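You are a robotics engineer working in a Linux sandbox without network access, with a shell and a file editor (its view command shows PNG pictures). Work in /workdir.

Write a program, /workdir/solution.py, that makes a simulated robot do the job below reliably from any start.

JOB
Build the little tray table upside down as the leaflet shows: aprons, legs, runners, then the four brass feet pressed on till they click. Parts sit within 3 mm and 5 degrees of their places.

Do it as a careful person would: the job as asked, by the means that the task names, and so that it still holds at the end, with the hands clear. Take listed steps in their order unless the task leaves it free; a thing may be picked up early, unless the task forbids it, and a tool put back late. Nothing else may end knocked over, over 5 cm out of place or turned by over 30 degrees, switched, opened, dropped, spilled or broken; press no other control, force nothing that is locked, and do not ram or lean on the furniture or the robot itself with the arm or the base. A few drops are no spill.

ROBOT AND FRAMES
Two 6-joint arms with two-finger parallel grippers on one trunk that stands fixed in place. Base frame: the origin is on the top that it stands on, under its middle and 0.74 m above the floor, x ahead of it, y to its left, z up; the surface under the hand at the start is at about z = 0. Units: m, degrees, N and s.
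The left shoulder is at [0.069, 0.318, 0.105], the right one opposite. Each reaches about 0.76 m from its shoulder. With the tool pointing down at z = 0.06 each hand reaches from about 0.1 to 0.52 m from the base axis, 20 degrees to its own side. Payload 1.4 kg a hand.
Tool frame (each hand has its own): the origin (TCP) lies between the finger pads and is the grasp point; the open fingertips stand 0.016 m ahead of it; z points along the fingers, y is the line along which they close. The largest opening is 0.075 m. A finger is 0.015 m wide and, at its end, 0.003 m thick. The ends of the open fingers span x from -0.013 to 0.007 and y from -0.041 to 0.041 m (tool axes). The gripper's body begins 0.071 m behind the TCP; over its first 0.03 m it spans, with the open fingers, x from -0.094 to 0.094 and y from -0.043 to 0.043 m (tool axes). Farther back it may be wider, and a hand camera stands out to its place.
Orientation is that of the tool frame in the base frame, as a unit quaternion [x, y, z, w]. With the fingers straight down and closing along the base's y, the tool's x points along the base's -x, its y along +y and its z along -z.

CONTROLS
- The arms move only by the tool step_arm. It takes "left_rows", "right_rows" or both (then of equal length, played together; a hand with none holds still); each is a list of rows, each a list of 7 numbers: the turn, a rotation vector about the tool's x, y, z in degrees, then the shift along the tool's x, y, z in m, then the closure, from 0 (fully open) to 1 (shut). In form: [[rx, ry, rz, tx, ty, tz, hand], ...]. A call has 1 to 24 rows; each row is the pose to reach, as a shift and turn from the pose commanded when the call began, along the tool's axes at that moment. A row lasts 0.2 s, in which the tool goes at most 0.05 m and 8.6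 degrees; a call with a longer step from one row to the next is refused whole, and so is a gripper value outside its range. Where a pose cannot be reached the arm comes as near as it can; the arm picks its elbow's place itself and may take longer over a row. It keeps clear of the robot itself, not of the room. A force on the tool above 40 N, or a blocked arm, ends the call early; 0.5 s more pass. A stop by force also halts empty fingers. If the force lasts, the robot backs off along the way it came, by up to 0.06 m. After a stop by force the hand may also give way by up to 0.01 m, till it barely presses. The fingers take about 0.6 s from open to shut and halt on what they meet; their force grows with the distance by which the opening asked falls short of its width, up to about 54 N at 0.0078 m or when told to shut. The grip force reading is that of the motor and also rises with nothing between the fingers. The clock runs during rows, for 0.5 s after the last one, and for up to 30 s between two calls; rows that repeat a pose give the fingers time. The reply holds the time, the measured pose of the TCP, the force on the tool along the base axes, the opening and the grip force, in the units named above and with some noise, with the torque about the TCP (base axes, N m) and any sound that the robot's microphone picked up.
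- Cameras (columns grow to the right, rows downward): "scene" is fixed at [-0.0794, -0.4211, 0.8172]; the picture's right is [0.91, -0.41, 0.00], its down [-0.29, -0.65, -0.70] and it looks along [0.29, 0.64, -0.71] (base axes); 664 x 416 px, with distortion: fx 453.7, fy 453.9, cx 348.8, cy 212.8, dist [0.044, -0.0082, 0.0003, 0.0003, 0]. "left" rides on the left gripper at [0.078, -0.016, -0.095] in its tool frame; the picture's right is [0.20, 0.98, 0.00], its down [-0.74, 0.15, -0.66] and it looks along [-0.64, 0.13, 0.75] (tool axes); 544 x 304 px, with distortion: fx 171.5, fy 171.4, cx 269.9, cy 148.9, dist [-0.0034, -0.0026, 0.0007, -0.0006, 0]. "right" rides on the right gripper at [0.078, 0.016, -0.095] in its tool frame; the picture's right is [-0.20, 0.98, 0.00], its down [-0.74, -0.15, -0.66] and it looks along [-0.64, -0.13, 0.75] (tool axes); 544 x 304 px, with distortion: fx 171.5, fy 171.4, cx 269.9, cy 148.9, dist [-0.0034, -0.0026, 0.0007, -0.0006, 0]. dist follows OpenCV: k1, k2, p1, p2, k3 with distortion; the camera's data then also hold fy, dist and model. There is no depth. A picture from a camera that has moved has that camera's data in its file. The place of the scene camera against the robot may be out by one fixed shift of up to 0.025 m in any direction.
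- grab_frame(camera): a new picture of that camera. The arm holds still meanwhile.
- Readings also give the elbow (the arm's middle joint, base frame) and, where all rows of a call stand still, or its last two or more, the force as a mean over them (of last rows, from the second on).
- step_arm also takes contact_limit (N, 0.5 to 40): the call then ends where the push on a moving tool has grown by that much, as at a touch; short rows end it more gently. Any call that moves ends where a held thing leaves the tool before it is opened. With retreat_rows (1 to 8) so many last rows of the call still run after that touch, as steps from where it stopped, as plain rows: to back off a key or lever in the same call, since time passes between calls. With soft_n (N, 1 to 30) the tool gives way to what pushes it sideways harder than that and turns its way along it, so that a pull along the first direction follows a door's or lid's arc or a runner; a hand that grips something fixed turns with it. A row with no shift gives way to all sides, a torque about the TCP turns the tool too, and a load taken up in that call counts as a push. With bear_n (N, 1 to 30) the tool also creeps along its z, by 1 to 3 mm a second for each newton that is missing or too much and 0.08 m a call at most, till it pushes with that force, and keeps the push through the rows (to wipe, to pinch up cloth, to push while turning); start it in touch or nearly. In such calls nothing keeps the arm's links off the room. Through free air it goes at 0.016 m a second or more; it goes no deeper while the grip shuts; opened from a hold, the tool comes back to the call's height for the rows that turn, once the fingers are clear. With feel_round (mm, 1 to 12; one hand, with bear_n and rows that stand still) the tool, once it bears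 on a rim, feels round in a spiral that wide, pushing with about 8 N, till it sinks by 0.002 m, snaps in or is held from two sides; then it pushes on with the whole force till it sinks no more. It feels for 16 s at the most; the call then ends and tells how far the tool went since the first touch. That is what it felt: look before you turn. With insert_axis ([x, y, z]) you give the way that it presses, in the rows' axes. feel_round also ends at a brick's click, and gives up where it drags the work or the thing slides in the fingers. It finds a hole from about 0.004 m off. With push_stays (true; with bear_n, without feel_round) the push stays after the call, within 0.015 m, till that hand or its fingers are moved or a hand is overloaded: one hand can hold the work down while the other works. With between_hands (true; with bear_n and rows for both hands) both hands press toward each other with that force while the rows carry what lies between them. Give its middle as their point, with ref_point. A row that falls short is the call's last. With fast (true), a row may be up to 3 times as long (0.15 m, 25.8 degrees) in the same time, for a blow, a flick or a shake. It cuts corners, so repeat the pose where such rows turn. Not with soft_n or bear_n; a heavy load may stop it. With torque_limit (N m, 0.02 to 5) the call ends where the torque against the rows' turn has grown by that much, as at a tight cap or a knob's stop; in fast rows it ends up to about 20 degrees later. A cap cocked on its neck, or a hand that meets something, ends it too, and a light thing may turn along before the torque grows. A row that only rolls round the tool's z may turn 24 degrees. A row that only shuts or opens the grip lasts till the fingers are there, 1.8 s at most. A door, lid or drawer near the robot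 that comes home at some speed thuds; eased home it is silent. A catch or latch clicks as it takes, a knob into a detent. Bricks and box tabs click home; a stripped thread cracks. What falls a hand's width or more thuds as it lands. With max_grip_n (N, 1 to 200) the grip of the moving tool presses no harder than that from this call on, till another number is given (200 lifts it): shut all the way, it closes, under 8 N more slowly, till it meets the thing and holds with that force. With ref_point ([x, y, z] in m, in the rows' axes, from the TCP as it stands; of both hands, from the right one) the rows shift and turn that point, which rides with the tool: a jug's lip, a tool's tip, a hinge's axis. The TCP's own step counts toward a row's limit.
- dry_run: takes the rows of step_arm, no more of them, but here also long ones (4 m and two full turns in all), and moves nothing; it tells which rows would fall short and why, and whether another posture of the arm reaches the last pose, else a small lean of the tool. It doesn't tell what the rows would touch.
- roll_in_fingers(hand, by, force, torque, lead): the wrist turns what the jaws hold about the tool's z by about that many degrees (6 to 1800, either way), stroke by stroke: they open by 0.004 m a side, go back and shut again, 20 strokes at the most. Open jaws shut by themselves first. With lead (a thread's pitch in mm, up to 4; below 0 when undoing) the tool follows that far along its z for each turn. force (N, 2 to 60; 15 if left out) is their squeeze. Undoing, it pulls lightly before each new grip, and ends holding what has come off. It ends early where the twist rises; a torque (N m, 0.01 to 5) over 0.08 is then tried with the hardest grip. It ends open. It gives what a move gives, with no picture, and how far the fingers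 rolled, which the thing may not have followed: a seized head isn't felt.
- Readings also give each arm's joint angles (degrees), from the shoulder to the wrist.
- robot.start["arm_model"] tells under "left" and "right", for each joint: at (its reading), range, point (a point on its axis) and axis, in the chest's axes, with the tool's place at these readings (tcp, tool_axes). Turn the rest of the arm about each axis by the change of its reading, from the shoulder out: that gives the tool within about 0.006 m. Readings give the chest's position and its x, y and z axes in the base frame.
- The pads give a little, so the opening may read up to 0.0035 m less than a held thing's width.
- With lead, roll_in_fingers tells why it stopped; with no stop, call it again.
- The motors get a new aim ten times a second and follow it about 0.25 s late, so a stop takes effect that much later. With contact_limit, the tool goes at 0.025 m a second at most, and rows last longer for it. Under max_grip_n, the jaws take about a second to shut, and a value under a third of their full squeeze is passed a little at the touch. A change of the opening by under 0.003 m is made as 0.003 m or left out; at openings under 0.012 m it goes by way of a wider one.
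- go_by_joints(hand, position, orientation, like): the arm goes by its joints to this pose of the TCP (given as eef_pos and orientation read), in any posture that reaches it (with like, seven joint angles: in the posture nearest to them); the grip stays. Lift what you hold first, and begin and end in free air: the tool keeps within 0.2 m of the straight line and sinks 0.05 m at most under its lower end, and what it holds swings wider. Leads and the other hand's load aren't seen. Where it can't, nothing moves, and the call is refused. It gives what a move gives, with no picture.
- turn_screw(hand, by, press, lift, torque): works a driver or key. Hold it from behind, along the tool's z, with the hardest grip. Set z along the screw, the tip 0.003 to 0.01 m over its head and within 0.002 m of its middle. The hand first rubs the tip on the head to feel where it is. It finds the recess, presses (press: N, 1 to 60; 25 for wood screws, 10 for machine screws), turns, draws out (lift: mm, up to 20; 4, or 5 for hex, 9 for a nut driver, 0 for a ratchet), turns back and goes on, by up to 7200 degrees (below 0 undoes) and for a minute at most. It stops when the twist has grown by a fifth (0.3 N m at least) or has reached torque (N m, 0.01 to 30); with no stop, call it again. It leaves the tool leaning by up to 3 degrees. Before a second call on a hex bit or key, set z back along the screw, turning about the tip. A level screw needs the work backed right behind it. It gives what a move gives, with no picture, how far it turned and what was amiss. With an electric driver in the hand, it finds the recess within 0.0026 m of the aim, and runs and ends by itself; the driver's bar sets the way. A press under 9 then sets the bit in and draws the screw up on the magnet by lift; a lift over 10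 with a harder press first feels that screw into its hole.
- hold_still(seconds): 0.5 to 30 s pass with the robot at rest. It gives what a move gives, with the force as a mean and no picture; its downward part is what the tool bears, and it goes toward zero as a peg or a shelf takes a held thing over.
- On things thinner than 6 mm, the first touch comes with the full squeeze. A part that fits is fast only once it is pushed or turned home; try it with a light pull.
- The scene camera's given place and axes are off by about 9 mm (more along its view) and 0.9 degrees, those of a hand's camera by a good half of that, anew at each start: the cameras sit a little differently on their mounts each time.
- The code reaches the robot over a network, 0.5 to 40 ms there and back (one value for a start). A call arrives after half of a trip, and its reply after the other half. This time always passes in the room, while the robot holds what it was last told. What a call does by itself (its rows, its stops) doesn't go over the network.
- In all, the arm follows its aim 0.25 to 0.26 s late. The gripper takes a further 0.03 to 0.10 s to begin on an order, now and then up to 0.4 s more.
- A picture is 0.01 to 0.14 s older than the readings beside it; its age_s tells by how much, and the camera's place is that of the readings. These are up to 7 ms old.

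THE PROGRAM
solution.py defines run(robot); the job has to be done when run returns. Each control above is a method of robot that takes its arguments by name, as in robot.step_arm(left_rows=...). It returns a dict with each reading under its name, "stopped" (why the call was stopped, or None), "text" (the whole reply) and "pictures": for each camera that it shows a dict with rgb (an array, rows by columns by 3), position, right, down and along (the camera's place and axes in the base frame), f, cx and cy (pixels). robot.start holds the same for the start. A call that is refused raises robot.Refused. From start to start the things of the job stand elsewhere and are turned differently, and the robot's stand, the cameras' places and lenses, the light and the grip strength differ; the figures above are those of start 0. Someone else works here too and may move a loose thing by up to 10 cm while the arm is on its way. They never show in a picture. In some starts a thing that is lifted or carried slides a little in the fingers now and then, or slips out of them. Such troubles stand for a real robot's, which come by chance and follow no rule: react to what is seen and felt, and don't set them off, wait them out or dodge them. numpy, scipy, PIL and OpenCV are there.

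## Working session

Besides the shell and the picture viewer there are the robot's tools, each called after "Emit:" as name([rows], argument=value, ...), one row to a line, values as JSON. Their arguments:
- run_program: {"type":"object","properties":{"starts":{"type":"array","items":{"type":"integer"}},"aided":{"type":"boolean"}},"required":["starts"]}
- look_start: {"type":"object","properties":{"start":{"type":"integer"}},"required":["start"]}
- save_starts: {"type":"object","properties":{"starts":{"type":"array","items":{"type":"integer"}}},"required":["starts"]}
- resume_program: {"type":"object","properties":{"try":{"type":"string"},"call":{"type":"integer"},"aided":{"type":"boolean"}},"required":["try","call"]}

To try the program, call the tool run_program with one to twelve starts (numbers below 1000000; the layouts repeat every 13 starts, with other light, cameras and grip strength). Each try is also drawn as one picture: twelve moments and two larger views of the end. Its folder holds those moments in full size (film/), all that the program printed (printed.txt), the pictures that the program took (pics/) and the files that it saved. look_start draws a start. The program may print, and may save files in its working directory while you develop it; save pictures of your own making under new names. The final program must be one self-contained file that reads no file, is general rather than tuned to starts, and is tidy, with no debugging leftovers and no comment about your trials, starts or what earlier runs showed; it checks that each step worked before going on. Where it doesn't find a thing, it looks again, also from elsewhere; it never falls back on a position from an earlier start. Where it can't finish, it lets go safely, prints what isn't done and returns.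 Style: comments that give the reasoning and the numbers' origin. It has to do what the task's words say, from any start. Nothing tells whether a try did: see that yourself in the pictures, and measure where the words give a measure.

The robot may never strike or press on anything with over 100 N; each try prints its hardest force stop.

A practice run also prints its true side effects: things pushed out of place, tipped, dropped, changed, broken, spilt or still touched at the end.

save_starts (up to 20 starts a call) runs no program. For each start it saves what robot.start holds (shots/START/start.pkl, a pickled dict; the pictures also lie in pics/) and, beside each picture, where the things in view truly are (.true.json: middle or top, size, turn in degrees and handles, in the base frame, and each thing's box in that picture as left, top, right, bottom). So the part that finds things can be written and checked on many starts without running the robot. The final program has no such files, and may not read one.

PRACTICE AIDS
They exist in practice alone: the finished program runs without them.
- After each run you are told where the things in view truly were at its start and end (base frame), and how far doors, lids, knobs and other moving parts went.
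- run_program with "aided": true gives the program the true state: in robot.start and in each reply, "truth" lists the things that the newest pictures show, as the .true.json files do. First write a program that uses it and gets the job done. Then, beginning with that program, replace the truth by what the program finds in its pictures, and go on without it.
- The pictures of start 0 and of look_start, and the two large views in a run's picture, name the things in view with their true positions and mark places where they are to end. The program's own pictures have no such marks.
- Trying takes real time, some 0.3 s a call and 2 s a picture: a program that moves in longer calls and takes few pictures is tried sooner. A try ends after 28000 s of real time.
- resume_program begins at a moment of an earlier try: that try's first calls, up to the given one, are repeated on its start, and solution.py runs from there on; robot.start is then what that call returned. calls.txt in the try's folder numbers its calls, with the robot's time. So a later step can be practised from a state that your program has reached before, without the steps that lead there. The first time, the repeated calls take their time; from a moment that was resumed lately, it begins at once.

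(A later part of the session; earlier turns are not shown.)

```bash
cd /workdir && cat src/e_motion.py src/f_finding.py
```

```text
# -------------------------------------------------------------------------------------- motion

FULL_WIDTH, FINGERTIP = 0.075, 0.016
# How far a joint may stand from its aim before its motor overcomes the friction.
STICTION = np.array([0.2, 0.33, 0.5, 0.4, 0.35, 0.3]) * DEG
STIFFNESS = np.array([80, 80, 80, 10, 10, 10])      # N m/rad: force readings against how far the joints give


class Trouble(Exception):
    """A step didn't work."""


def tool_pose(heading, tilt):
    """Fingers down, the camera looking toward heading, and the fingers leaning that way by tilt."""
    return turn(Z, heading) @ turn(Y, -np.asarray(tilt)) @ FINGERS_DOWN


def gripper_balls():
    """Balls (centre and radius, tool frame) that fill the gripper's body, its camera and the shut fingers."""
    body = [(x, y, -85, 22) for x in (-72, -45, -15) for y in (-24, 0, 24)]
    body += [(x, y, -93, 22) for x in (15, 45, 74) for y in (-21, 21)]
    body += [(-44, 0, -130, 50), (20, 0, -130, 35), (80, 0, -118, 40)]
    fingers = []
    for z in (14.4, 8, 1, -7, -16, -27, -40, -56):
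        radius = np.interp(z, (-48, -12, 16), (12, 4, 1.5))
        front, back = 6 - radius, np.interp(z, (-69, 16), (-83, -6)) + radius
        for x in np.linspace(front, back, 2 + int((front - back) / max(7, 2.5 * radius))):
            fingers += [(x, side * radius, z, radius) for side in (1, -1)]
    for_each_width = np.outer([0] * len(body) + [0.5, -0.5] * (len(fingers) // 2), (0, 1, 0, 0))
    return np.array(body + fingers) * MM, for_each_width


GRIPPER_BALLS, GRIPPER_OPENING = gripper_balls()


def shape_balls(shape):
    """Balls that fill a part, in its own frame."""
    balls = []
    for centre, half in shape.boxes:
        radius = min(half)
        axes = [np.linspace(radius - h, h - radius, 1 + int(np.ceil((h - radius) / 0.007))) for h in half]
        balls += [(*point, 1.2 * radius) for point in carry(centre, grid(*axes))]
    return np.array(balls)


def placed(T, balls):
    centres = carry(T, balls[..., :3])
    return np.concatenate([centres, np.broadcast_to(balls[..., 3:], centres.shape[:-1] + (1,))], -1)


def clearance(obstacles, balls):
    """From each obstacle (first axis) to the nearest ball of each set."""
    return (obstacles.distance(balls[..., :3]) - balls[..., 3]).min(-1)


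LINK_BALLS = {1: np.array([(0, 0, z, 0.045) for z in (0.13, 0.2, 0.264)]),
              2: np.array([(x, 0, 0.06, 0.04) for x in (0.06, 0.12, 0.18, 0.245)]),
              3: np.array([(0, 0, -0.05, 0.045)])}


# The robot stops short where these balls of the gripper would meet its columns, their foot plates
# or the pole, each taken as a rod with a radius (mapped with dry_run, good to about 1 cm).
GUARDS = np.array([(-23, 0, -47, 82), (92, 0, -85, 34)]) * MM
TRUNK = Boxes([(shift(0.06, y), (0, 0, 0.095)) for y in (0.3, -0.3)]
              + [(shift(0.07, y), (0, 0.082, 0.061)) for y in (0.3, -0.3)] + [(shift(), (0, 0, 0.2))])
TRUNK_RADII = np.array([0.044, 0.044, 0, 0, 0.03])


def straight(start, goal, count):
    """So many poses along the straight way from start to goal, the goal included."""
    change = twist(inv(start) @ goal)
    return np.array([start @ delta(change * (k + 1) / count) for k in range(count)])


class Arm(ArmModel):
    """One arm: what it was last told, what it reads, and the ways to move it."""

    def __init__(self, robot, side):
        self.robot, self.side, self.closure, self.snapped = robot, side, 0.0, False
        self.held = self.other = None
        super().__init__(side, inv(self.read_pose(robot.start)) @ camera_pose(robot.start["pictures"][side]))
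        self.read(robot.start)
        self.aim = self.sent = self.q
        self.sent_known, self.refused = False, np.zeros((0, 6))
        self.lag, self.lag_looks = np.zeros(6), 0

    def read_pose(self, reply):
        T = shift(*reply[self.side + "_eef_pos"])
        T[:3, :3] = Rotation.from_quat(reply[self.side + "_orientation"]).as_matrix()
        return T

    def read(self, reply):
        self.q = solve(arm_base(self.side), self.read_pose(reply))
        self.width, self.reply = reply[self.side + "_width"], reply

    def commanded(self, q):
        return chain(arm_base(self.side), np.asarray(q))[-1]

    def rows(self, path, closure):
        """The rows of a call that runs through these joint aims."""
        changes = inv(self.commanded(self.sent)) @ self.commanded(path - self.lag)
        changes = [twist(T) / np.repeat([DEG, 1], 3) for T in changes]
        return {self.side + "_rows": [[*change.round(6).tolist(), float(closure)] for change in changes]}

    def play(self, path):
        """Run through these joint aims, one to a row.  Raises Trouble if the robot stops short."""
        for first in range(0, len(path), 20):       # 20 rows stay under half a turn
            aims = path[first:first + 20]
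            self.read(self.robot.step_arm(**self.rows(aims, self.closure)))
            self.snapped |= any(sound in str(self.reply.get("heard")) for sound in ("snap", "click"))
            self.aim, self.sent = aims[-1], aims[-1] - self.lag
            if self.reply["stopped"] or "out of reach" in self.reply["text"]:
                if not self.reply["stopped"]:
                    self.refused = np.vstack([self.refused, self.q])
                # A stop resets the commanded poses of both arms.
                self.aim = self.sent = self.q
                self.sent_known = self.other.sent_known = False
                raise Trouble(f"the {self.side} arm stopped short ({self.reply['stopped'] or 'out of reach'})")

    def learn_lag(self):
        """Settled in free air, the arm rests up to a millimetre off its aim, and much the same nearby."""
        self.lag_looks += 1
        self.lag = self.lag + np.clip(self.q - self.sent - self.lag, -3 * STICTION, 3 * STICTION) / (self.lag_looks + 0.3)

    def accepts(self, tool):
        """Close to the trunk, ask the robot whether it would go to this true pose, and remember a no."""
        q = self.joints_for(tool)
        if self.trunk_gaps(q).min() > 0.02:
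            return True
        self.resync()
        above, inward = self.raised(q[0]), q + np.array([0, -0.4, 0.8, -0.4, 0, 0]) * DEG      # 3 mm to spare
        path = np.vstack([np.linspace(self.aim, above, 8), np.linspace(above, inward, 8)])
        if "fall short" not in self.robot.dry_run(**self.rows(path, self.closure))["text"]:
            return True
        self.refused = np.vstack([self.refused, q])
        return False

    def resync(self):
        """Rows count from the commanded pose, which only an absolute move makes known."""
        if not self.sent_known:
            T = self.commanded(self.sent)
            self.read(self.robot.go_by_joints(hand=self.side, position=T[:3, 3].tolist(),
                                              orientation=Rotation.from_matrix(T[:3, :3]).as_quat().tolist(),
                                              like=self.reply[self.side + "_joint angles"]))
            self.sent_known = not self.reply["stopped"]

    def between(self, start, goal, stride):
        """Joint aims from start to goal, gently started and stopped, the tool going at most stride a row."""
        poses = self.commanded(np.linspace(start, goal, 9))
        steps = np.array([twist(inv(a) @ b) for a, b in zip(poses, poses[1:])])
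        rows = 8 * max(norm(steps[:, 3:]).max() / stride, norm(steps[:, :3]).max() / (8 * DEG))
        speed = np.r_[0.5, np.ones(max(0, int(np.ceil(rows)) - 1)), 0.5]
        return start + (goal - start) * (np.cumsum(speed) / speed.sum())[:, None]

    def glide(self, waypoints, stride=0.04):
        stops = [self.aim, *waypoints]
        self.play(np.vstack([self.between(a, b, stride) for a, b in zip(stops, stops[1:])]))

    def line(self, goal, stride=0.008):
        """Joint aims along the straight way from the present aim to a true pose of the tool."""
        start = self.tool(self.aim)
        change = twist(inv(start) @ goal)
        count = 1 + int(max(norm(change[3:]) / stride, norm(change[:3]) / (3 * DEG)))
        return np.array([self.joints_for(T) for T in straight(start, goal, count)])

    def shake(self, q):
        """A back-and-forth of each joint by its stiction, signed so that the fingertips move least."""
        frames = chain(arm_base(self.side), q)
        twists = adjoint(inv(frames[-1] @ shift(z=FINGERTIP))) @ joint_twists(frames)
        patterns = grid((1,), *[(1, -1)] * 5) * STICTION
        return patterns[norm(patterns @ twists[3:].T).argmin()]

    def settling(self, q, count=12):
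        """A fading shake leaves each joint in the middle of its friction band: 0.4 mm off instead of 2."""
        k = np.arange(count + 1)
        return q + self.shake(q) * (4 * (1 - k / count) * (-1.0) ** k)[:, None]

    def go(self, goal, stride=0.008, settle=False):
        path = self.line(goal, stride)
        if (self.slacks(path) < np.minimum(0, self.slacks(self.aim)) - 2 * DEG).any():
            raise Trouble("the way leaves the arm's range")
        self.play(np.vstack([path, self.settling(path[-1])]) if settle else path)

    def press(self, tool, point, newtons):
        """Press straight down on a point that the tool meets at this pose.

        Aiming lower would do it too, but the soft joints would then push aside nearly as hard.
        """
        q = self.joints_for(tool)
        twists = joint_twists(chain(self.base(), q + self.errors[self.OFFSET]))
        torques = twists.T @ np.r_[np.cross(point, -UP), -UP] * newtons
        self.play(np.linspace(self.aim, q + torques / STIFFNESS, 6)[1:])

    def grip(self, width):
        self.closure = 1 - width / FULL_WIDTH
        self.play(np.array([self.sent + self.lag]))

    def trunk_gaps(self, q):
        return np.moveaxis(clearance(TRUNK, placed(self.commanded(q), GUARDS)), 0, -1) - TRUNK_RADII

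    def slacks(self, q):
        """How far joint aims keep from each limit, in rad; a gap of 1 cm counts as a degree.

        The limits are the joints' ends, the trunk, the swing axis under the wrist, and refused aims.
        """
        frames = chain(arm_base(self.side), q)
        gaps = np.concatenate([self.trunk_gaps(q) + 0.015, (inv(frames[0]) @ frames[-2])[..., X, 3:] - 0.04], -1)
        refused = np.abs(q[..., None, :] - self.refused).max(-1) - 3 * DEG
        return np.concatenate([q - LOWEST, HIGHEST - q, gaps * DEG / 0.01, refused], -1)

    def room(self, tools):
        """The least slack at true poses of the tool; the wrist must be in range truly as well as by its reading."""
        true = solve(self.base(), tools)
        return np.minimum(self.slacks(true - self.errors[self.OFFSET]).min(-1), (HIGHEST - np.abs(true))[..., 3:].min(-1))

    def leaning(self, tool):
        """This pose of the tool, its fingers leaning outward as far as the wrist needs to reach it."""
        out = tool[:3, 3] - self.base()[:3, 3]
        spot = shift(*tool[:3, 3]) @ turn(Z, np.arctan2(out[Y], out[X]))
        leans = spot @ turn(Y, -np.arange(0, 50) * DEG) @ inv(spot) @ tool
        room = self.room(leans)
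        return leans[np.minimum(room, 0).argmax()]

    def balls(self, q, width=None, load=True):
        """The balls of arm, gripper and held part in the base frame, for joint aims q (... x 6)."""
        frames = chain(self.base(), q + self.errors[self.OFFSET])
        balls = [placed(frames[k], LINK_BALLS[k]) for k in LINK_BALLS]
        opening = np.multiply.outer(self.width if width is None else width, GRIPPER_OPENING)
        balls.append(placed(frames[-1], GRIPPER_BALLS + opening))
        if self.held and load:
            balls.append(placed(frames[-1] @ self.held.local, shape_balls(self.held.shape)))
        return np.concatenate(balls, -2)

    def raised(self, swing):
        """Drawn in and high, where the arm is in nobody's way."""
        return np.r_[swing, np.array([-28, 105, 68, 0, 0]) * DEG]

    def route(self, goal, obstacles, rng, margin=0.025):
        """Waypoints to the joint aim goal that keep a margin, which may shrink toward tight ends."""
        ends = np.array([self.aim, goal])
        tight, end_points = clearance(obstacles, self.balls(ends))[..., None], self.commanded(ends)[:, None, :3, 3]
        least = np.minimum(2 * DEG, self.slacks(ends).min(0)) - 0.2 * DEG

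        def free(a, b):
            q = np.linspace(a, b, 3 + int(np.abs(b - a).max() / (2 * DEG)))
            away = norm(self.commanded(q)[:, :3, 3] - end_points)
            needed = np.minimum(margin, (tight - 0.002 + 0.15 * away).min(1))
            return (self.slacks(q) > least).all() and (clearance(obstacles, self.balls(q)) > needed).all()

        if free(*ends):
            return [goal]
        # Grow a tree from each end, mostly upward and inward, until the two see each other.
        trees = [[[ends[0]]], [[goal]]]
        for attempt in range(600):
            mine, other = trees[attempt % 2], trees[1 - attempt % 2]
            path = mine[rng.integers(len(mine))] if rng.random() < 0.5 else mine[0]
            toward = self.raised(path[-1][0]) + rng.normal(0, 1, 6) * (15, 20, 20, 20, 20, 50) * DEG
            node = np.clip(path[-1] + (toward - path[-1]) * rng.uniform(0.15, 1), LOWEST + 3 * DEG, HIGHEST - 3 * DEG)
            if free(path[-1], node):
                mine.append(path + [node])
                for back in sorted(other, key=lambda p: np.abs(p[-1] - node).max())[:3]:
                    if free(node, back[-1]):
                        way = (mine[-1] + back[::-1])[::1 - 2 * (attempt % 2)]
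                        k = 1
                        while k < len(way) - 1:
                            if free(way[k - 1], way[k + 1]):
                                del way[k]
                            else:
                                k += 1
                        return way[1:]
        raise Trouble("no free way")


# -------------------------------------------------------------------------------- finding things

def silhouette(view, boxes):
    """The pixels that these boxes (base frame) cover in a view."""
    covered, into, nearest = np.zeros_like(view.open), inv(view.arm.camera(view.q)[0]), 0.02
    for pose, half in boxes:
        corners = carry(into @ pose, grid((1, -1), (1, -1), (1, -1)) * half)
        ahead, behind = corners[corners[:, 2] > nearest], corners[corners[:, 2] <= nearest, None]
        cuts = behind + (ahead - behind) * (nearest - behind[..., 2:]) / (ahead - behind)[..., 2:]
        if len(ahead):
            pixels = view.project(np.vstack([ahead, *cuts]))
            cv2.fillConvexPoly(covered, cv2.convexHull((pixels * 16).astype(np.int32)), 1, shift=4)
    return covered > 0


def bench_colour(views):
    """The median colour of the work area in these views, most of which is bare bench and trays."""
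    points, colours = grid(np.arange(0.08, 0.46, 0.01), np.arange(-0.55, 0.55, 0.01), (0,)), []
    for view in views:
        seen = carry(inv(view.arm.camera(view.q)[0]), points)
        pixels = view.project(seen)
        colours.append(view.colours(pixels[None])[0, view.shows(pixels) & (seen[:, 2] > 0.03)])
    return np.median(chroma(np.vstack(colours)), 0)


def tint_cover(view, thing, counted=True):
    """The sum of the thing's own tint over its silhouette, and the number of those pixels."""
    inside = silhouette(view, thing.boxes()) & (view.open > 0) & counted
    return np.array([view.tints[inside, thing.shape.tint].sum(dtype=float), inside.sum()])


class Search:
    """How a shape is looked for: the heights of the layers, its turns, and the doubt left about its pose."""

    def __init__(self, heights, yaws, degrees, millimetres, least_share=0.35):
        self.heights, self.yaws = heights, np.array(yaws) * DEG
        self.cov, self.least_share = spread(degrees, millimetres), least_share


# All stands on the bench or in a tray, but a runner may lie askew on a tray's rim.
# Brass mirrors its surroundings, so only a small share of a foot shows its tint.
HALF_TURN = range(0, 180, 4)
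SEARCHES = {
    TOP: Search((0.018,), HALF_TURN, (0, 0, 4), (12, 12, 0.1)),
    LEAFLET: Search((0.005,), range(-130, -49, 4), (0, 0, 3), (12, 12, 0.1), 0.1),
    BASKET: Search((0.02,), range(0, 90, 10), 1, 1),
    LEG_TRAY: Search((0.013,), range(-135, -44, 2), (0, 0, 0.7), (2, 2, 0.5), 0.1),
    APRON_TRAY: Search((0.013,), range(-135, -44, 2), (0, 0, 0.7), (2, 2, 0.5), 0.1),
    LONG_APRON: Search((0.022,), HALF_TURN, (0.3, 0.3, 2), (7, 5, 1)),
    SHORT_APRON: Search((0.022,), HALF_TURN, (0.3, 0.3, 3), (7, 5, 1)),
    RUNNER: Search((0.018,), HALF_TURN, (12, 3, 2), (6, 5, 7)),
    LEG: Search((0.03, 0.06, 0.09), (0,), (0.3, 0.3, 12), (7, 7, 1)),
    FOOT: Search((0.012,), (0,), (0.5, 0.5, 0), (5, 5, 1), 0.08)}
KNOWN_TURN = spread((0.3, 0.3, 1.2), (4, 4, 2.5))


class Trial:
    """A guess at a thing, fitted to a survey's views, but not yet believed."""

    def __init__(self, survey, shape, pose, hinted=False):
        self.shape, self.hinted = shape, hinted
        self.cov = KNOWN_TURN if hinted else SEARCHES[shape].cov
        with survey.scene.tentatively():
            thing = survey.scene.add(shape, pose, self.cov)
            self.quality = survey.measure(thing) if len(shape.sharp) else 1.0
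            self.pose = thing.pose

    def score(self, survey):
        """Tint over root area is a matched filter: greatest for the true shape, whatever the contrast."""
        tint, area = survey.cover(Thing(self.shape, self.pose))
        self.share = tint / area
        if tint < SEARCHES[self.shape].least_share * area or not (self.hinted or survey.vacant(self.shape, self.pose)):
            return 0.0
        return (1.2 if self.hinted else 1) * self.quality * tint / np.sqrt(area)


def clearness(trial):
    return trial.quality


class Survey:
    """Finds things in a set of views.

    The views are laid over each other as seen from above; what stands at the height of such a layer
    is sharp in it.  The likely spots are then tried by fitting the shape in the nearest views.
    """

    CELL = 2 * MM
    POINTS = (grid(range(320), range(-460, 460), (0,)) * CELL).reshape(320, -1, 3).astype(np.float32)

    def __init__(self, scene, views):
        self.scene, self.views = scene, views

    def layer(self, height, picture):
        """The mean over the views of picture(view), near and steep views counting most."""
        total, weights = 0.0, 0.02
        for view in self.views:
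            camera = view.arm.camera(view.q)[0]
            seen = carry((inv(camera) @ shift(z=height)).astype(np.float32), self.POINTS)
            pixels = view.project(seen).astype(np.float32)
            weight = view.shows(pixels) * (seen[..., 2] > 0.03) * (camera[Z, 3] - height) * 0.09 / norm(seen) ** 3
            total = total + weight * cv2.remap(picture(view), pixels, None, cv2.INTER_LINEAR)
            weights = weights + weight
        return (total / weights).astype(np.float32)

    def unexplained(self, view, tint, but=None):
        """The pixels that no known thing of this tint covers, nor the leaflet with its drawings."""
        return ~silhouette(view, [box for thing in self.scene.things for box in thing.boxes()
                                  if thing is not but and thing.shape.tint in (tint, PAPER)])

    def cover(self, thing):
        return sum(tint_cover(view, thing, self.unexplained(view, thing.shape.tint, but=thing))
                   for view in self.views) + (0, 20)

    def likely(self, shape, count):
        """The poses at which the shape's footprint is most filled with its tint, and the ground round it least."""
        def tint(view):
            return np.float32(view.tints[..., shape.tint] * self.unexplained(view, shape.tint))

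        search, boxes = SEARCHES[shape], Boxes(shape.boxes if shape.tint == RIM else shape.boxes[:1])
        layer = np.min([self.layer(height, tint) for height in search.heights], 0)
        half = (np.abs(boxes.into[:, None, :3, 3]) + boxes.half).max((0, 1))[:2]
        margin = 0.012 + 0.1 * half[Y]
        side = np.arange(-(cells := int((norm(half) + margin) / self.CELL)), cells + 1) * self.CELL
        best, yaws, poses = np.zeros_like(layer), np.zeros_like(layer), []
        for yaw in search.yaws:
            beyond = np.abs(carry(boxes.into @ turn(Z, -yaw), grid(side, side, (0,)))) - boxes.half
            beyond = np.maximum(beyond[..., X], beyond[..., Y]).min(0).reshape(len(side), -1)
            inside, around = beyond <= 0, (beyond > 0.3 * margin) & (beyond < margin)
            answer = cv2.filter2D(layer, -1, inside / inside.sum() - around / around.sum(), borderType=cv2.BORDER_CONSTANT)
            yaws[answer > best], best = yaw, np.maximum(answer, best)
        while len(poses) < count and best.max() > 0.2 * search.least_share:
            at = np.unravel_index(best.argmax(), best.shape)
            pose = shift(*self.POINTS[at]) @ turn(Z, yaws[at])
            best[(np.abs(carry(inv(pose), self.POINTS))[..., :2] < half + margin).all(-1)] = 0
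            if shape.tint in PART_TINTS and shape is not TOP:
                pose[Z, 3] = self.scene.ground(pose) + 0.006 * (shape is RUNNER)
            if self.vacant(shape, pose, 0.004):
                poses.append(pose)
        return poses

    def vacant(self, shape, pose, depth=0.0):
        """Whether the shape's core could stand there, at most so deep in a known thing other than a tray."""
        boxes = Boxes([box for thing in self.scene.things if thing.shape.tint != RIM for box in thing.boxes()])
        return boxes.distance(carry(pose, shape_balls(shape)[:, :3])).min(initial=1) > 0.002 - depth

    def measure(self, thing):
        """Fit the thing in the views that show it best.  Gives the mean quality of the fits."""
        def sight(view):
            expected = self.scene.expect(view, thing)[0]
            return (len(Outline(view, thing.shape, expected, self.scene.hiders(view, thing)))
                    / (norm(expected[:3, 3]) + 0.1) ** 2)

        # The top is large and sharp: it is what the arms' errors are learned from.
        count, quality = (10, 0.6) if thing.shape is TOP else (4, 0.25)
        fits = []
        for view in sorted(self.views, key=sight, reverse=True)[:count]:
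            self.scene.begin(view)
            fits.append(self.scene.observe(view, thing, quality=quality))
        return np.average([fit.quality * fit.good for fit in fits], weights=[fit.points + 1 for fit in fits])

    def best_trial(self, shape, pose):
        trial = Trial(self, shape, pose)
        if shape is LEG:        # first the turn of the square block, then which way its slot runs
            trial = max(trial, *(Trial(self, shape, pose @ turn(Z, yaw * DEG)) for yaw in (30, 60)), key=clearness)
            trial = max(trial, Trial(self, shape, trial.pose @ turn(Z, np.pi / 2)), key=clearness)
        return trial

    def accept(self, shape, pose, cov):
        thing = self.scene.add(shape, pose, cov)
        if shape.tint in (*PART_TINTS, RIM):
            self.measure(thing)
        return thing

    def find(self, wanted, hints=()):
        """Add so many things of each shape to the scene, the clearest first.  The hints are tried too.

        Each thing found takes its pixels out of the search, which lets fainter ones stand out in the next round.
        """
        wanted, found = dict(wanted), []
        trials = [Trial(self, hint.shape, hint.pose, hinted=True) for hint in hints if wanted.get(hint.shape)]
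        for least_quality in (0.48, 0.3):
            trials += [self.best_trial(shape, pose) for shape, count in wanted.items() if count
                       for pose in self.likely(shape, 2 * count + 1)]
            while True:
                scores = {trial: trial.score(self) for trial in trials
                          if wanted[trial.shape] and trial.quality > least_quality}
                best = max(scores, key=scores.get, default=None)
                if not scores.get(best):
                    break
                note("found", best.shape.name, best.pose[:3, 3] / MM, best.quality, best.share, scores[best], best.hinted)
                found.append(self.accept(best.shape, best.pose, best.cov))
                wanted[best.shape] -= 1
        return found

    def square_up(self, legs):
        """Legs in a row straddle the rail, so their slots run along the row."""
        for count in range(len(legs), 2, -1):
            for row in itertools.combinations(legs, count):
                spots = np.array([leg.pose[:2, 3] for leg in row])
                _, (_, across), ((x, y), _) = np.linalg.svd(spots - spots.mean(0), full_matrices=False)
                if across < 0.005:
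                    for leg in row:
                        self.scene.remove(leg)
                        self.accept(LEG, shift(*leg.pose[:3, 3]) @ turn(Z, np.arctan2(y, x)), KNOWN_TURN)
                    return
```

```bash
cd /workdir && cat src/g_plan.py; sed -n 1,300p src/h_work.py
```

```text
# ------------------------------------------------------------------------------------ planning

TILTS = np.arange(-25, 31, 5) * DEG     # forward, the camera sinks; backward, the fingers' backs do
TIP_HALF = 0.006                        # half the width of a fingertip


class Kind:
    """How the parts of one shape are held and where they go.

    places are poses in the top's frame; entry is how far above its place a part first meets the
    work.  grasps holds tool poses in the part's frame, a row for each turn that leaves the part
    looking the same.  The best grasp is the first of offsets, which leaves the near end in sight,
    and the first of holds: the fingertips' height on the part and their gap to it while open (mm),
    their lean to the side (degrees), and what it costs to use that hold.
    """

    def __init__(self, shape, places, entry, thickness, holds, offsets=(0,), headings=(0,), turns=2):
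        self.shape, self.places, self.entry, self.thickness = shape, places, entry, thickness
        half = shape.boxes[0][1]
        self.corners = grid((half[X], -half[X]), (half[Y], -half[Y]), (0,))
        self.turns = turn(Z, np.arange(turns) * 2 * np.pi / turns)
        hold, offset, heading, tilt = grid(range(len(holds)), offsets, np.multiply(headings, DEG), TILTS).T
        height, gap, lean, cost = (np.array(holds)[hold.astype(int)] * (MM, MM, DEG, 1)).T
        if shape is LEG:        # the pads' middle goes between the two beads of the shaft
            grasps = shift(z=height + FINGERTIP) @ tool_pose(heading, tilt)
        else:                   # the lower corner of the fingertips stays at that height
            grasps = (shift(-offset, 0, height + TIP_HALF * np.abs(np.sin(tilt)))
                      @ turn(X, lean) @ tool_pose(heading, tilt) @ shift(z=-FINGERTIP))
        self.grasps, self.openings = self.turns[:, None] @ grasps, thickness + 2 * gap
        self.dislike = (((tilt + 5 * DEG) / (30 * DEG)) ** 2 + np.abs(offset - offsets[0]) / 0.02
                        + 0.7 * np.sin(heading) ** 2 + cost)


def kinds():
    """The leaflet's steps in their order."""
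    floor, across = TOP_HEIGHT - GROOVE_DEPTH, turn(Z, np.pi / 2)
    sides, (x, y) = np.array([1, -1]), grid((LEG_X, -LEG_X), (LEG_Y, -LEG_Y)).T
    runner_level, peg = floor + LEG_SHOULDER, LEG_HEIGHT - LEG_SHOULDER
    # Aprons stand only 14 mm apart in the top, and the rack's ribs reach 10 mm up their sides.
    apron_holds = [(12.5, 4, 0, 0), (17, 4, 0, 5)]
    return [
        Kind(LONG_APRON, shift(0, sides * LEG_Y, floor), GROOVE_DEPTH, 0.008, apron_holds, (0.042, 0.06, 0.02)),
        Kind(SHORT_APRON, shift(sides * SHORT_APRON_X, 0, floor) @ across, GROOVE_DEPTH, 0.008, apron_holds,
             (0, 0.02, 0.036, -0.02)),
        Kind(LEG, shift(x, y, floor), APRON_HEIGHT, 0.018, [(57.5, 6, 0, 0)], headings=range(0, 180, 15)),
        Kind(RUNNER, shift(sides * LEG_X, 0, runner_level) @ across, peg, 0.024,
             [(2, 6, 0, 0), (6, 3.5, 0, 3), (5.5, 6, 16, 9), (5.5, 6, -16, 9)], (0.016, 0.035, -0.01, 0.055, -0.035)),
        Kind(FOOT, shift(x, y, runner_level + RUNNER_HEIGHT), peg - RUNNER_HEIGHT, 0.018, [(2.5, 6, 0, 0), (3.5, 2.5, 0, 2.5)], turns=24)]


def strain(arm, tools, lift, widths, obstacles):
    """The cost of working at these tool poses and lift above them: endless if out of reach or blocked."""
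    both = np.stack([tools, shift(z=lift) @ tools])
    room, cost = arm.room(both).min(0), np.full(tools.shape[:-2], np.inf)
    reached = np.argwhere(room > 0)
    for first in range(0, len(reached), 48):        # in lots, to spare memory
        lot = tuple(reached[first:first + 48].T)
        aims = solve(arm.base(), both[(slice(None), *lot)]) - arm.errors[arm.OFFSET]
        balls = arm.balls(aims, np.broadcast_to(widths, cost.shape)[lot], load=False)
        balls[..., 3] *= np.where(balls[..., 3] > 0.02, 1.2, 1)      # the bulk is less well known than the tips
        gaps = clearance(obstacles.near(balls, 0.015), balls).min(1)
        tight = np.where(gaps > 0, 3 * np.exp(-np.abs(gaps) / 0.003) + 4 * np.exp(-np.abs(gaps) / 0.001), np.inf)
        cost[lot] = tight.sum(0) + 3 * np.exp(-room[lot] / (3 * DEG))
    return cost


class Move:
    """Which arm takes which part with which grasp, and where to: a place in the top, or a spot on the bench."""

    def __init__(self, cost, arm, part, grasp, opening, goal, final, last_tool):
        self.cost, self.arm, self.part, self.grasp, self.opening = cost, arm, part, grasp, opening
        self.goal, self.final = goal, final
        self.tools = [last_tool] if arm.held else [part.pose @ grasp, last_tool]
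# ------------------------------------------------------------------------------------- the job

NUDGE = spread((0, 0, 3), (3, 3, 0))                # a part on the bench that isn't quite where it was seen
TOP_NUDGE = spread((0, 0, 1), (2, 2, 0))
SLIDE = spread((0, 2.5, 0), (1.5, 0, 3))            # a part in the pads: mostly down, and about the line of closing
LEAN = spread((0.25, 0.25, 0), (0.2, 0.2, 0))       # a leg has play in its pocket: about 0.5 mm at the peg
HOVER = 0.003
TALLEST = 0.125                                     # a leg on its rail; the hands stay above it while they search

# Rings of viewpoints round each arm's base: radii to try, the tool's tilt and spin, and the swings.
INNER_RINGS = (((0.17,), 12, 30, range(75, -76, -50)), ((0.29,), 16, 30, range(-62, 76, 33)))
OUTER_RING = (((0.4, 0.36, 0.32), 8, 85, range(-45, 56, 25)),)


class Lost(Trouble):
    """A thing isn't where it was."""


class Job:
    def __init__(self, robot):
        self.robot, self.rng, self.kinds = robot, np.random.default_rng(0), kinds()
        self.arms = [Arm(robot, side) for side in SIDES]
        self.arms[0].other, self.arms[1].other = self.arms[::-1]
        self.scene, self.top = Scene(self.arms), None
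        self.surveys = self.setbacks = 0
        self.stale, self.regrasp = True, False      # whether a new survey is due, and a new grasp
        self.failures = np.zeros((0, 4, 4))         # poses of the tool at which a step has failed

    # What is where

    @property
    def held(self):
        return self.arms[0].held or self.arms[1].held

    def parts(self, shape, parent):
        return [thing for thing in self.scene.things if thing.shape is shape and thing.parent is parent]

    def kind_of(self, part):
        return next(kind for kind in self.kinds if kind.shape is part.shape)

    def free_places(self, kind):
        taken = [part.local[:3, 3] for part in self.parts(kind.shape, self.top)] if self.top else []
        return [place for place in kind.places if all(norm(place[:3, 3] - spot) > 0.02 for spot in taken)]

    def obstacles(self, *skip):
        """The bench, the pole and the arms' feet, and all things but these."""
        boxes = [(shift(z=-1), (2, 2, 1)), (shift(), (0.025, 0.025, 1)), (shift(), (0.05, 0.05, 0.08))]
        boxes += [(arm.base() @ shift(z=-0.05), (0.04, 0.04, 0.07)) for arm in self.arms]
        return boxes + [box for thing in self.scene.things if thing not in skip for box in thing.boxes()]

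    def surroundings(self, arm, floor):
        """What a travelling arm keeps away from: also the other arm, and all below the floor's height."""
        other = arm.other
        boxes = [(shift(*ball[:3]), [0.9 * ball[3]] * 3) for ball in other.balls(other.q) if ball[3] > 0.02]
        return Boxes(boxes + self.obstacles(arm.held) + [(shift(), (2, 2, floor))])

    # Getting about

    def travel(self, arm, aim, floor=0.04):
        """Go round everything to a joint aim; the usual floor clears the trays' rims and racks."""
        arm.resync()
        arm.lag, arm.lag_looks = np.zeros(6), 0
        arm.glide(arm.route(aim, self.surroundings(arm, floor), self.rng))

    def travel_to_first(self, arm, aims, floor=0.04):
        """Go to the first of these joint aims that is in range and well clear.  Tells whether there was one."""
        aims = np.array(aims)
        gaps = clearance(self.surroundings(arm, floor), arm.balls(aims)).min(0)
        usable = aims[(arm.slacks(aims).min(-1) > -0.5 * DEG) & (gaps > 0.015)]
        if len(usable):
            self.travel(arm, usable[0], floor)
        return len(usable) > 0

    def park(self, arm):
        aim = np.array([90 * SIDES[arm.side], -5, 80, 80, 0, 0]) * DEG
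        if np.abs(arm.aim - aim).max() > 2 * DEG:
            self.travel(arm, aim, floor=0.075)

    def rise(self, arm, height):
        """Straight up, as far as that is in range without leaning, then on up."""
        goal, path = shift(z=height) @ arm.pose, straight(arm.pose, shift(z=height) @ arm.pose, 10)
        upright = path[np.cumprod(arm.room(path) > -DEG) > 0]
        if 0 < len(upright) < len(path):
            arm.go(upright[-1])
        arm.go(goal if len(upright) == len(path) else arm.leaning(goal))

    # Looking

    def view(self, arm):
        view = View(self.robot.grab_frame(camera=arm.side)["pictures"][arm.side], arm, arm.width)
        arm.q = view.q
        return view

    def look(self, arm, measure_held=False, may_slide=True):
        """Take a picture and measure the top in it, and whether the held part has slid.

        The held part always looks the same, so measuring it again and again would only pile up
        the errors of its model.
        """
        view = self.view(arm)
        view.mask_gripper()
        self.scene.begin(view)
        view.top_fit = self.scene.observe(view, self.top, TOP_NUDGE, quality=0.55)
        if arm.held:
            into = adjoint(inv(arm.held.local) @ self.pads(arm))
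            fit = self.scene.observe(view, arm.held, into @ SLIDE @ into.T if may_slide else None, only_moves=not measure_held)
            note("SLID", fit.change * SC, fit.quality) if fit.good and np.any(fit.extra) else None
        return view

    def pads(self, arm):
        """The tool frame, turned about the line of closing till its z runs along the held part's."""
        x, _, z, _ = arm.held.local[:, Z]
        return turn(Y, np.arctan2(x, z))

    def look_from_aside(self, arm, part, tool):
        """Look from behind this pose of the tool and turned aside, which shows what a view along the part hides."""
        middle, aims = shift(*part.pose[:3, 3]), []
        for back in (0.06, 0.09, 0.13):
            both = [middle @ turn(Z, angle * DEG) @ inv(middle) @ tool @ shift(z=-back) for angle in (45, -45)]
            aims += sorted((arm.joints_for(arm.leaning(pose)) for pose in both), key=lambda aim: abs(aim[5]))
        self.travel_to_first(arm, aims)
        return self.look(arm)

    def check(self, view, part, move=NUDGE):
        """Measure a part in a view.  Raises Lost if neither its edges nor its colour are there."""
        fit = self.scene.observe(view, part, move, quality=0.3)
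        tint, area = tint_cover(view, part)
        note("check", part.shape.name, fit.points, fit.quality, fit.good, tint / (area + 1), area)
        seen = tint >= SEARCHES[part.shape].least_share * area
        if area > 60 and not (seen or fit.good and fit.quality > 0.5):
            raise Lost(f"a {part.shape.name} isn't where it was")
        return fit

    # Finding everything

    def wake(self):
        """Get both hands up, and measure how each camera sits by the look of its open fingers."""
        for arm in self.arms:
            self.rise(arm, 0.05)
            arm.glide([arm.raised(arm.q[0])])
            self.travel(arm, arm.raised(SIDES[arm.side] * 70 * DEG), TALLEST)
            self.scene.observe(self.view(arm), Thing(fingers_shape(FULL_WIDTH), np.eye(4), arm))

    def look_round(self, rings):
        """Views from rings round both arms; each survey after the first takes them from other places."""
        views = []
        self.surveys += rings is INNER_RINGS
        for arm in self.arms:
            side, sign = SIDES[arm.side], -(-1) ** self.surveys * (1 if rings is INNER_RINGS else -1)
            self.park(arm.other)
            if not arm.held:
                arm.grip(0.004)         # shut fingers hide less
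            for radii, tilt, spin, swings in rings:
                for swing in np.array(swings) + self.rng.uniform(-15, 15) * (self.surveys > 1):
                    ring = arm_base(arm.side) @ turn(Z, side * swing * DEG) @ shift(radii, 0, 0.135 if arm.held else 0.075)
                    aims, sign = solve(arm.base(), ring @ tool_pose(0, tilt * DEG)), -sign
                    aims[:, 3] = np.minimum(aims[:, 3], HIGHEST[3] - 2 * DEG)
                    aims[:, 4:] = sign * side * np.array([8, -spin]) * DEG
                    if self.travel_to_first(arm, aims, TALLEST):
                        views.append(self.view(arm))
                        views[-1].mask_gripper()
                        if arm.held:
                            views[-1].open[silhouette(views[-1], arm.held.boxes())] = 0
            self.park(arm)
            if arm.bench_colour is None:
                arm.bench_colour = bench_colour([view for view in views if view.arm is arm])
        return views

    def find_top(self, survey):
        """Find the top anew.  If it has been moved, what is already set in it moves along."""
        if self.top is None:
            self.top, = survey.find({TOP: 1}) or [None]
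        else:
            old, self.top.local = self.top.local, shift(z=-1)       # out of the way of the search
            trials = [Trial(survey, TOP, pose) for pose in survey.likely(TOP, 1)]
            self.top.local = old
            for trial in trials:
                pose = min(trial.pose, trial.pose @ turn(Z, np.pi), key=lambda T: norm(twist(inv(old) @ T)[:3]))
                change = twist(inv(old) @ pose)
                if trial.quality > 0.5 and (norm(change[3:]) > 0.008 or norm(change[:3]) > 2 * DEG):
                    self.top.local = pose
                    self.scene.attach(self.top, None, np.zeros((6, 6)), KNOWN_TURN * np.diag([0, 0, 1, 1, 1, 0]))
            self.scene.filter.loosen(self.top, TOP_NUDGE)
            survey.measure(self.top)
        if self.top is None:
            raise Lost("the top is nowhere to be seen")

    def take_stock(self):
        """Look the whole bench over and find all that is loose on it afresh."""
        def lacking(kind):
            return len(kind.places) - sum(thing.shape is kind.shape for thing in self.scene.things)

        survey = Survey(self.scene, self.look_round(INNER_RINGS))
        hints = [thing for thing in self.scene.things if thing.parent is None and thing is not self.top]
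        for thing in hints:
            self.scene.remove(thing)
        self.find_top(survey)
        survey.find({LEAFLET: 1, BASKET: 1}, hints)
        survey.views += self.look_round(OUTER_RING)         # this one comes near the leaflet
        survey.find({LEG_TRAY: 1, APRON_TRAY: 1}, hints)
        # A part that slipped from the fingers over its place may have fallen in.
        kind = self.next_kind()
        hints += [Thing(kind.shape, self.top.pose @ place) for place in self.free_places(kind) if self.setbacks]
        # Glare hides colours, so a fitted part counts as knocked out only if it turns up elsewhere.
        faint = [part for part in self.scene.things if part.parent is self.top and part.shape is not FOOT
                 and np.divide(*survey.cover(part)) < 0.15]
        for tint in PART_TINTS:
            survey.find({kind.shape: lacking(kind) + sum(part.shape is kind.shape for part in faint)
                         for kind in self.kinds if kind.shape.tint == tint}, hints)
        for part in faint:
            if lacking(self.kind_of(part)) < 0:
                self.scene.remove(part)
        survey.square_up([leg for leg in self.parts(LEG, None) if leg.pose[Z, 3] < 0.008])
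        for part in self.parts(kind.shape, None):
            if kind.shape is not FOOT and self.seat(kind, part) is not None:
                self.scene.attach(part, self.top)
        self.stale = False

    # Choosing the next move

    def next_kind(self):
        """The first of the leaflet's steps that isn't done."""
        return next((kind for kind in self.kinds if self.free_places(kind)), None)

    def choose(self, kind):
        """The easiest move for a part of this kind that the robot accepts."""
        while True:
            move = self.easiest(kind)
            if move.cost == np.inf:
                raise Trouble(f"no {kind.shape.name} can be brought to its place")
            if all(move.arm.accepts(tool) for tool in move.tools):
                return move

    def easiest(self, kind):
        """A move into the table, or, if that is much harder, to a spot on the bench for a new grasp."""
        def costs(arm, pose, lift, skip=None, held=False):
            tools, widths = (pose @ grasps, kind.openings[0]) if held else (pose @ kind.grasps, kind.openings)
            cost = strain(arm, tools, lift, widths, Boxes(self.obstacles(skip, self.held)))
            # What has failed once isn't tried again in much the same way: within 1 cm and 20 degrees.
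            apart = np.abs((tools[..., None, :3, :] - self.failures[:, :3]) / (0.3, 0.3, 0.3, 0.01)).max((-1, -2))
            return cost + (0 if held and self.held else kind.dislike) + 4 * (apart < 1).sum(-1)

        def best(puts, frame, final):
            for (arm, part), take in takes.items():
                for goal, put in puts[arm]:
                    k = (take.min(0) + put.min(0)).argmin()
                    first, last = take[:, k].argmin(), put[:, k].argmin()
                    yield Move(take[first, k] + put[last, k], arm, part, grasps[first, k], kind.openings[k],
                               goal @ kind.turns[last], final, frame @ goal @ grasps[last, k])

        def into_table(arm, held):
            return [(place, costs(arm, self.top.pose @ place, kind.entry + HOVER, held=held))
                    for place in self.free_places(kind)]

        if self.held:
            grasps, takes = kind.turns[:, None] @ inv(self.held.local), {(self.held.parent, self.held): np.zeros((1, 1))}
        else:
            # A foot that stands on a peg without having clicked comes first.
            loose = self.parts(kind.shape, None)
            loose = [part for part in loose if self.seat(kind, part) is not None] or loose
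            grasps, takes = kind.grasps, {(arm, part): costs(arm, part.pose, 0.022, part) for arm in self.arms for part in loose}
        if not takes:
            raise Lost(f"no {kind.shape.name} is in sight")
        arms = {arm for arm, _ in takes}
        moves = list(best({arm: into_table(arm, bool(self.held)) for arm in arms}, self.top.pose, True))
        for move in moves:
            move.cost += 50 * self.regrasp
        if min(move.cost for move in moves) > 8:
            puts, stops = {arm: into_table(arm, False) for arm in self.arms}, {arm: [] for arm in arms}
            for spot in self.spots(kind):
                there = {arm: costs(arm, spot, 0.022) for arm in self.arms}
                onward = min((there[arm].min(0) + put.min(0)).min() for arm in self.arms for _, put in puts[arm])
                for arm in arms:
                    stops[arm].append((spot, (costs(arm, spot, 0.022, held=True) if self.held else there[arm]) + onward + 2))
            moves += best(stops, np.eye(4), False)
        return min(moves, key=lambda move: move.cost)

    def spots(self, kind, count=16):
        """Clear spots between the arms, on the bench or in a tray."""
        x, y, yaw = grid(np.arange(0.1, 0.4, 0.02), np.arange(-0.2, 0.21, 0.04), (0, 90 * DEG)).T
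        poses = shift(x, y) @ turn(Z, yaw)
        poses[:, Z, 3] = self.scene.ground(poses)
        gaps = clearance(Boxes(self.obstacles(self.held)[1:]), placed(poses, shape_balls(kind.shape))).min(0)
        order = np.argsort(np.hypot(x - 0.15, y) - 4 * np.minimum(gaps, 0.03))
        return poses[order][(gaps[order] > 0.01) & (poses[order, Z, 3] < TOP_HEIGHT)][:count]

    # Picking

    def approach(self, arm, part, grasp, height):
        """Measure a part from aside and from above, and line the tool up at that height over a grasp."""
        self.park(arm.other)
        self.scene.filter.loosen(part, spread((0, 0, 0.7), (2, 2, 1.5)))
        self.check(self.look_from_aside(arm, part, part.pose @ grasp), part)
        self.travel(arm, arm.joints_for(arm.leaning(shift(z=0.08 if part.shape is LEG else 0.05) @ part.pose @ grasp)))
        for _ in range(3):
            arm.go(arm.leaning(shift(z=height) @ part.pose @ grasp), settle=True)
            self.check(self.look(arm), part)
            arm.learn_lag()
            miss = (arm.pose - arm.leaning(shift(z=height) @ part.pose @ grasp))[:2, 3]
            note("over part", miss / MM)
```

```bash
cd /workdir && sed -n 301,560p src/h_work.py
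```

```text
            if norm(miss) < 0.003:
                break

    def pick(self, kind, move):
        arm, part = move.arm, move.part
        arm.grip(move.opening)
        self.approach(arm, part, move.grasp, 0.032)
        for _ in range(2):
            arm.go(part.pose @ move.grasp, settle=True)
            self.scene.observe(self.look(arm), part, NUDGE, quality=0.3)
            miss = (arm.pose - part.pose @ move.grasp)[:3, 3]
            note("at part", miss / MM)
            if miss[Z] > 0.004:
                raise Trouble(f"something is in the fingers' way at a {kind.shape.name}")
            arm.learn_lag()
            if norm(miss) < 0.0012:
                break
        self.close_on(arm, kind, part, move.grasp)
        self.rise(arm, 0.04)
        self.look(arm, measure_held=True, may_slide=part.shape is not FOOT)

    def close_on(self, arm, kind, part, grasp):
        """The pads centre the part and square it up; a round one keeps its turn."""
        self.scene.attach(part, arm)        # from the first touch on it goes along with the hand
        arm.held, self.regrasp = part, abs(grasp[Z, Y]) > 0.1       # a hold by the corners is only for moving it
        arm.grip(0)
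        if abs(arm.width - kind.thickness + 0.001) > 0.003:     # the pads give by about 1 mm
            self.let_go(arm, kind)
            raise Lost(f"the fingers missed a {kind.shape.name}")
        pads, kept = self.pads(arm), np.diag([0, 1, part.shape in (LEG, FOOT), 1, 0, 1])
        into = adjoint(inv(part.local) @ pads)
        part.local = pads @ delta(kept @ twist(inv(pads) @ part.local @ grasp @ pads)) @ inv(grasp @ pads)
        self.scene.attach(part, arm, into @ kept @ np.linalg.inv(into),
                          into @ spread((0.4, 0.15, 0.45), (0.3, 0.4, 0.3)) @ into.T)

    # Putting in

    def offset(self, part, place):
        """The part's pose as seen from its place."""
        return inv(self.top.pose @ place) @ part.pose

    def corner_offsets(self, kind, part, place):
        return carry(self.offset(part, place), kind.corners) - kind.corners

    def seat(self, kind, part):
        """The free place at which a part sits within what the job allows, if there is one."""
        for place, like in itertools.product(self.free_places(kind), kind.turns):
            corners = self.corner_offsets(kind, part, place @ like)
            change = twist(self.offset(part, place @ like))
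            # A foot stands up to 3 mm higher till it is pressed.
            if norm(change[:3]) < 8 * DEG and norm(change[3:5]) < 0.003 and np.abs(corners[:, Z]).max() < 0.0045:
                return place
        return None

    def over(self, arm, place, height):
        return self.top.pose @ place @ shift(z=height) @ inv(arm.held.local)

    def sight_place(self, arm, kind, place, **how):
        """Look at a place.  Gives it as it truly is: for runners and feet, moved along with the legs' pegs."""
        view = self.look(arm, **how)
        if view.top_fit.points > 40 and not view.top_fit.good and view.top_fit.quality < 0.5:
            raise Lost("the top isn't where it was")
        leans = []
        for leg in self.parts(LEG, self.top) if kind.shape in (RUNNER, FOOT) else ():
            if (np.abs((inv(place) @ leg.local)[:2, 3]) < kind.corners[0, :2]).all():
                self.scene.filter.loosen(leg, LEAN)
                self.scene.observe(view, leg, 16 * LEAN)
                peg = (leg.local @ shift(z=LEG_HEIGHT))[:2, 3]
                leans.append(np.clip(peg - np.sign(peg) * (LEG_X, LEG_Y), -0.004, 0.004))
                note("peg", leans[-1] / MM)
        return shift(*np.mean(leans or [(0, 0)], 0)) @ place

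    def shake_through(self, arm, kind, place, heights, sway=0.0):
        """Go through these heights with a shake, swaying and twisting by so much.  Gives the height reached."""
        k = np.arange(len(heights))
        sways = shift(sway * np.cos(k), sway * np.sin(k)) @ turn(Z, sway / kind.corners[0, X] * np.sin(0.7 * k))
        aims = np.array([arm.joints_for(self.over(arm, place @ T, height)) for T, height in zip(sways, heights)])
        aims += arm.shake(aims[0]) * 1.5 * (-1.0) ** k[:, None]
        arm.play(np.vstack([aims, arm.joints_for(self.over(arm, place, heights[-1]))]))
        note("lowered", twist(self.offset(arm.held, place)) * SC)
        return self.offset(arm.held, place)[Z, 3]

    def work_in(self, arm, kind, goal):
        """Line the held part up by sight and ease it down.  Gives the place as it was last seen.

        If it sticks, it is tried on a widening spiral, and turned either way by its play.
        """
        part, foot = arm.held, kind.shape is FOOT
        self.travel(arm, arm.joints_for(arm.leaning(self.over(arm, goal, kind.entry + 0.025))))
        # Little of a held foot shows, and that mirrors all round it: only if it sticks is a slide believed.
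        place = self.sight_place(arm, kind, goal, measure_held=kind.shape.tint == LIGHT_WOOD, may_slide=not foot)
        level = kind.entry
        for attempt, play in enumerate((0, 0, 1, -1, 0, 1, -1, 2, -2, 0)):
            radius, may_slide = 0.0009 * np.sqrt(max(attempt - 1, 0)), not foot or attempt > 1
            aside = (shift(radius * np.cos(2.4 * attempt), radius * np.sin(2.4 * attempt))
                     @ turn(Z, play * 0.0006 / kind.corners[0, X]))
            for _ in range(3):
                arm.go(self.over(arm, place @ aside, level + HOVER), settle=True)
                place = self.sight_place(arm, kind, goal, may_slide=may_slide)
                arm.learn_lag()
                note("seen", attempt, twist(self.offset(part, place @ aside)) * SC)
                if norm(self.corner_offsets(kind, part, place @ aside)[:, :2]).max() < 0.0012:
                    break
            heights = np.linspace(level + HOVER, level - 0.005, 12)
            if self.shake_through(arm, kind, place @ aside, heights, 0.0007 * (attempt > 0)) < level - 0.002:
                self.shake_through(arm, kind, place, np.linspace(level - 0.005, 0 if foot else -0.004, 6 + int(level / 0.003)))
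            self.look(arm, may_slide=may_slide)
            corners = self.corner_offsets(kind, part, place)
            height, astray = corners[:, Z].max(), norm(corners[:, :2].mean(0))
            note("down", twist(self.offset(part, place)) * SC, height / MM)
            # A foot stands up to 2.5 mm high on its peg, and over 5 mm on the peg's edge.
            if height < (0.004 if foot else 0.0035) and astray < 0.0025 + 0.0003 * attempt:
                return place
            level = GROOVE_DEPTH if kind.shape is LEG and height < 0.02 else kind.entry
            self.shake_through(arm, kind, place, np.linspace(min(height, level), level + HOVER, 6))
        raise Trouble(f"a {kind.shape.name} won't go in")

    def insert(self, kind, move):
        arm, part = move.arm, move.part
        self.park(arm.other)
        arm.snapped = False
        place = self.work_in(arm, kind, move.goal)
        if kind.shape is FOOT:
            # Once pressed it may stick fast enough to lift the leg, so it is let go whatever happens.
            self.press_home(arm, part, place, self.over(arm, place, -0.001))
            self.let_go(arm, kind)
        else:
            self.let_go(arm, kind)
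            self.check(self.look_from_aside(arm, part, move.tools[-1]), part, spread(2, 3))
            note("released", twist(self.offset(part, place)) * SC, self.seat(kind, part) is not None)
        self.tick_off(arm, kind, part, place)

    def press_foot(self, kind, move):
        """A foot that stands on its peg but hasn't clicked is pressed home with the shut fingertips."""
        arm, part, place = move.arm, move.part, self.seat(kind, move.part)
        touch = shift(z=FOOT_HEIGHT - (move.grasp @ shift(z=FINGERTIP))[Z, 3]) @ move.grasp
        arm.grip(0.003)
        arm.snapped = False
        self.approach(arm, part, touch, 0.008)
        arm.go(part.pose @ touch, 0.002)
        self.press_home(arm, part, place, part.pose @ touch)
        arm.glide([arm.q])
        self.rise(arm, 0.03)
        self.tick_off(arm, kind, part, place)

    def press_home(self, arm, part, place, tool):
        """Press a foot ever harder till it clicks; that takes 12 to 26 N, and the robot stops at 40.

        The legs stand loose and tip over at 1 cm, so the aim is moved against any lean.
        """
        point, aside = (self.top.pose @ place)[:3, 3], np.zeros(2)
        for newtons in (10, 14, 18, 22, 26, 30, 33):
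            with contextlib.suppress(Trouble):
                arm.press(shift(*aside) @ tool, point, newtons)
            lean = (carry(arm.pose @ inv(tool), point[None])[0] - point)[:2]
            note("press", newtons, lean / MM, (arm.pose - tool)[Z, 3] / MM, arm.reply[arm.side + "_ft_force"], arm.snapped)
            if arm.snapped or norm(lean) > 0.005:
                break
            aside -= 0.7 * lean

    def tick_off(self, arm, kind, part, place):
        """Count a part as fitted if it is seen to be seated or, for a foot, was heard to click."""
        if not (arm.snapped if kind.shape is FOOT else self.seat(kind, part) is not None):
            raise Trouble(f"a {kind.shape.name} isn't seated")
        self.scene.attach(part, self.top)
        if kind.shape is FOOT:
            part.local = place
        self.setbacks = 0

    def put_down(self, kind, move):
        arm, part = move.arm, move.part
        self.park(arm.other)
        self.travel(arm, arm.joints_for(arm.leaning(shift(z=0.04) @ move.goal @ inv(part.local))))
        self.look(arm, may_slide=part.shape is not FOOT)
        for height, stride in ((0.006, 0.005), (-0.003, 0.002)):
            arm.go(shift(z=height) @ move.goal @ inv(part.local), stride, settle=height < 0)
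            note("put", twist(inv(move.goal) @ part.pose) * SC)
            if (part.pose - move.goal)[Z, 3] > max(height, 0) + 0.006:
                raise Trouble("something is in the way on the bench")
        self.let_go(arm, kind)

    def let_go(self, arm, kind):
        """Take the push off, open, and rise."""
        self.scene.attach(arm.held, None, cov=spread(0.7, 0.7))
        arm.held = None
        arm.glide([arm.q])
        arm.grip(kind.openings[0])
        self.rise(arm, 0.065 if kind.shape is LEG else 0.03)

    # The whole of it

    def recover(self, trouble):
        """Get the hands clear.  What is still held gets a new grasp, unless it is the top that was missed."""
        self.setbacks += 1
        self.stale = True
        for arm in self.arms:
            if arm.held and arm.width < 0.004:
                self.scene.attach(arm.held, None)
                arm.held = None
            if arm.pose[Z, 3] < 0.2:
                self.rise(arm, 0.05)
        self.regrasp = bool(self.held) and not isinstance(trouble, Lost)
        if self.held and not self.regrasp:
            self.find_top(Survey(self.scene, self.look_round(INNER_RINGS)))

    def step(self, kind):
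        move = self.choose(kind)
        note("MOVE", kind.shape.name, move.arm.side, "held" if move.arm.held else "", move.part.pose[:3, 3] / MM, move.goal[:3, 3] / MM, move.final, move.cost, twist(inv(tool_pose(0, 0)) @ move.grasp) * SC, move.opening / MM)
        try:
            if self.held:
                (self.insert if move.final else self.put_down)(kind, move)
            else:
                (self.pick if self.seat(kind, move.part) is None else self.press_foot)(kind, move)
        except Trouble as trouble:
            if not isinstance(trouble, Lost):
                self.failures = np.concatenate([self.failures, move.tools[:1]])
            raise

    def build(self):
        """Work till the table stands, or till one step has failed five times over."""
        self.wake()
        trouble = None
        for _ in range(80):         # about 30 moves are needed
            try:
                if trouble:
                    self.recover(trouble)
                trouble = None
                if self.stale and not self.held:
                    self.take_stock()
                if self.next_kind() is None:
                    return
                self.step(self.next_kind())
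            except (Trouble, self.robot.Refused) as error:
                print("Setback:", error)
                note("SETBACK", error)
                trouble = error
                if self.setbacks >= 5:
                    return

    def finish(self):
        """Set down what is still held, take the hands away, and tell what isn't done."""
        for arm in self.arms:
            with contextlib.suppress(Trouble, self.robot.Refused):
                if arm.pose[Z, 3] < 0.2:
                    self.rise(arm, 0.05)
                if arm.held:
                    kind = self.kind_of(arm.held)
                    self.regrasp = True
                    move = self.choose(kind)
                    if not move.final:
                        self.put_down(kind, move)
                self.park(arm)
        missing = [f"{len(self.free_places(kind))} x {kind.shape.name}" for kind in self.kinds if self.free_places(kind)]
        print("Not fitted: " + ", ".join(missing) if missing else "The table is built.")


def run(robot):
    job = Job(robot)
    job.build()
    job.finish()
```

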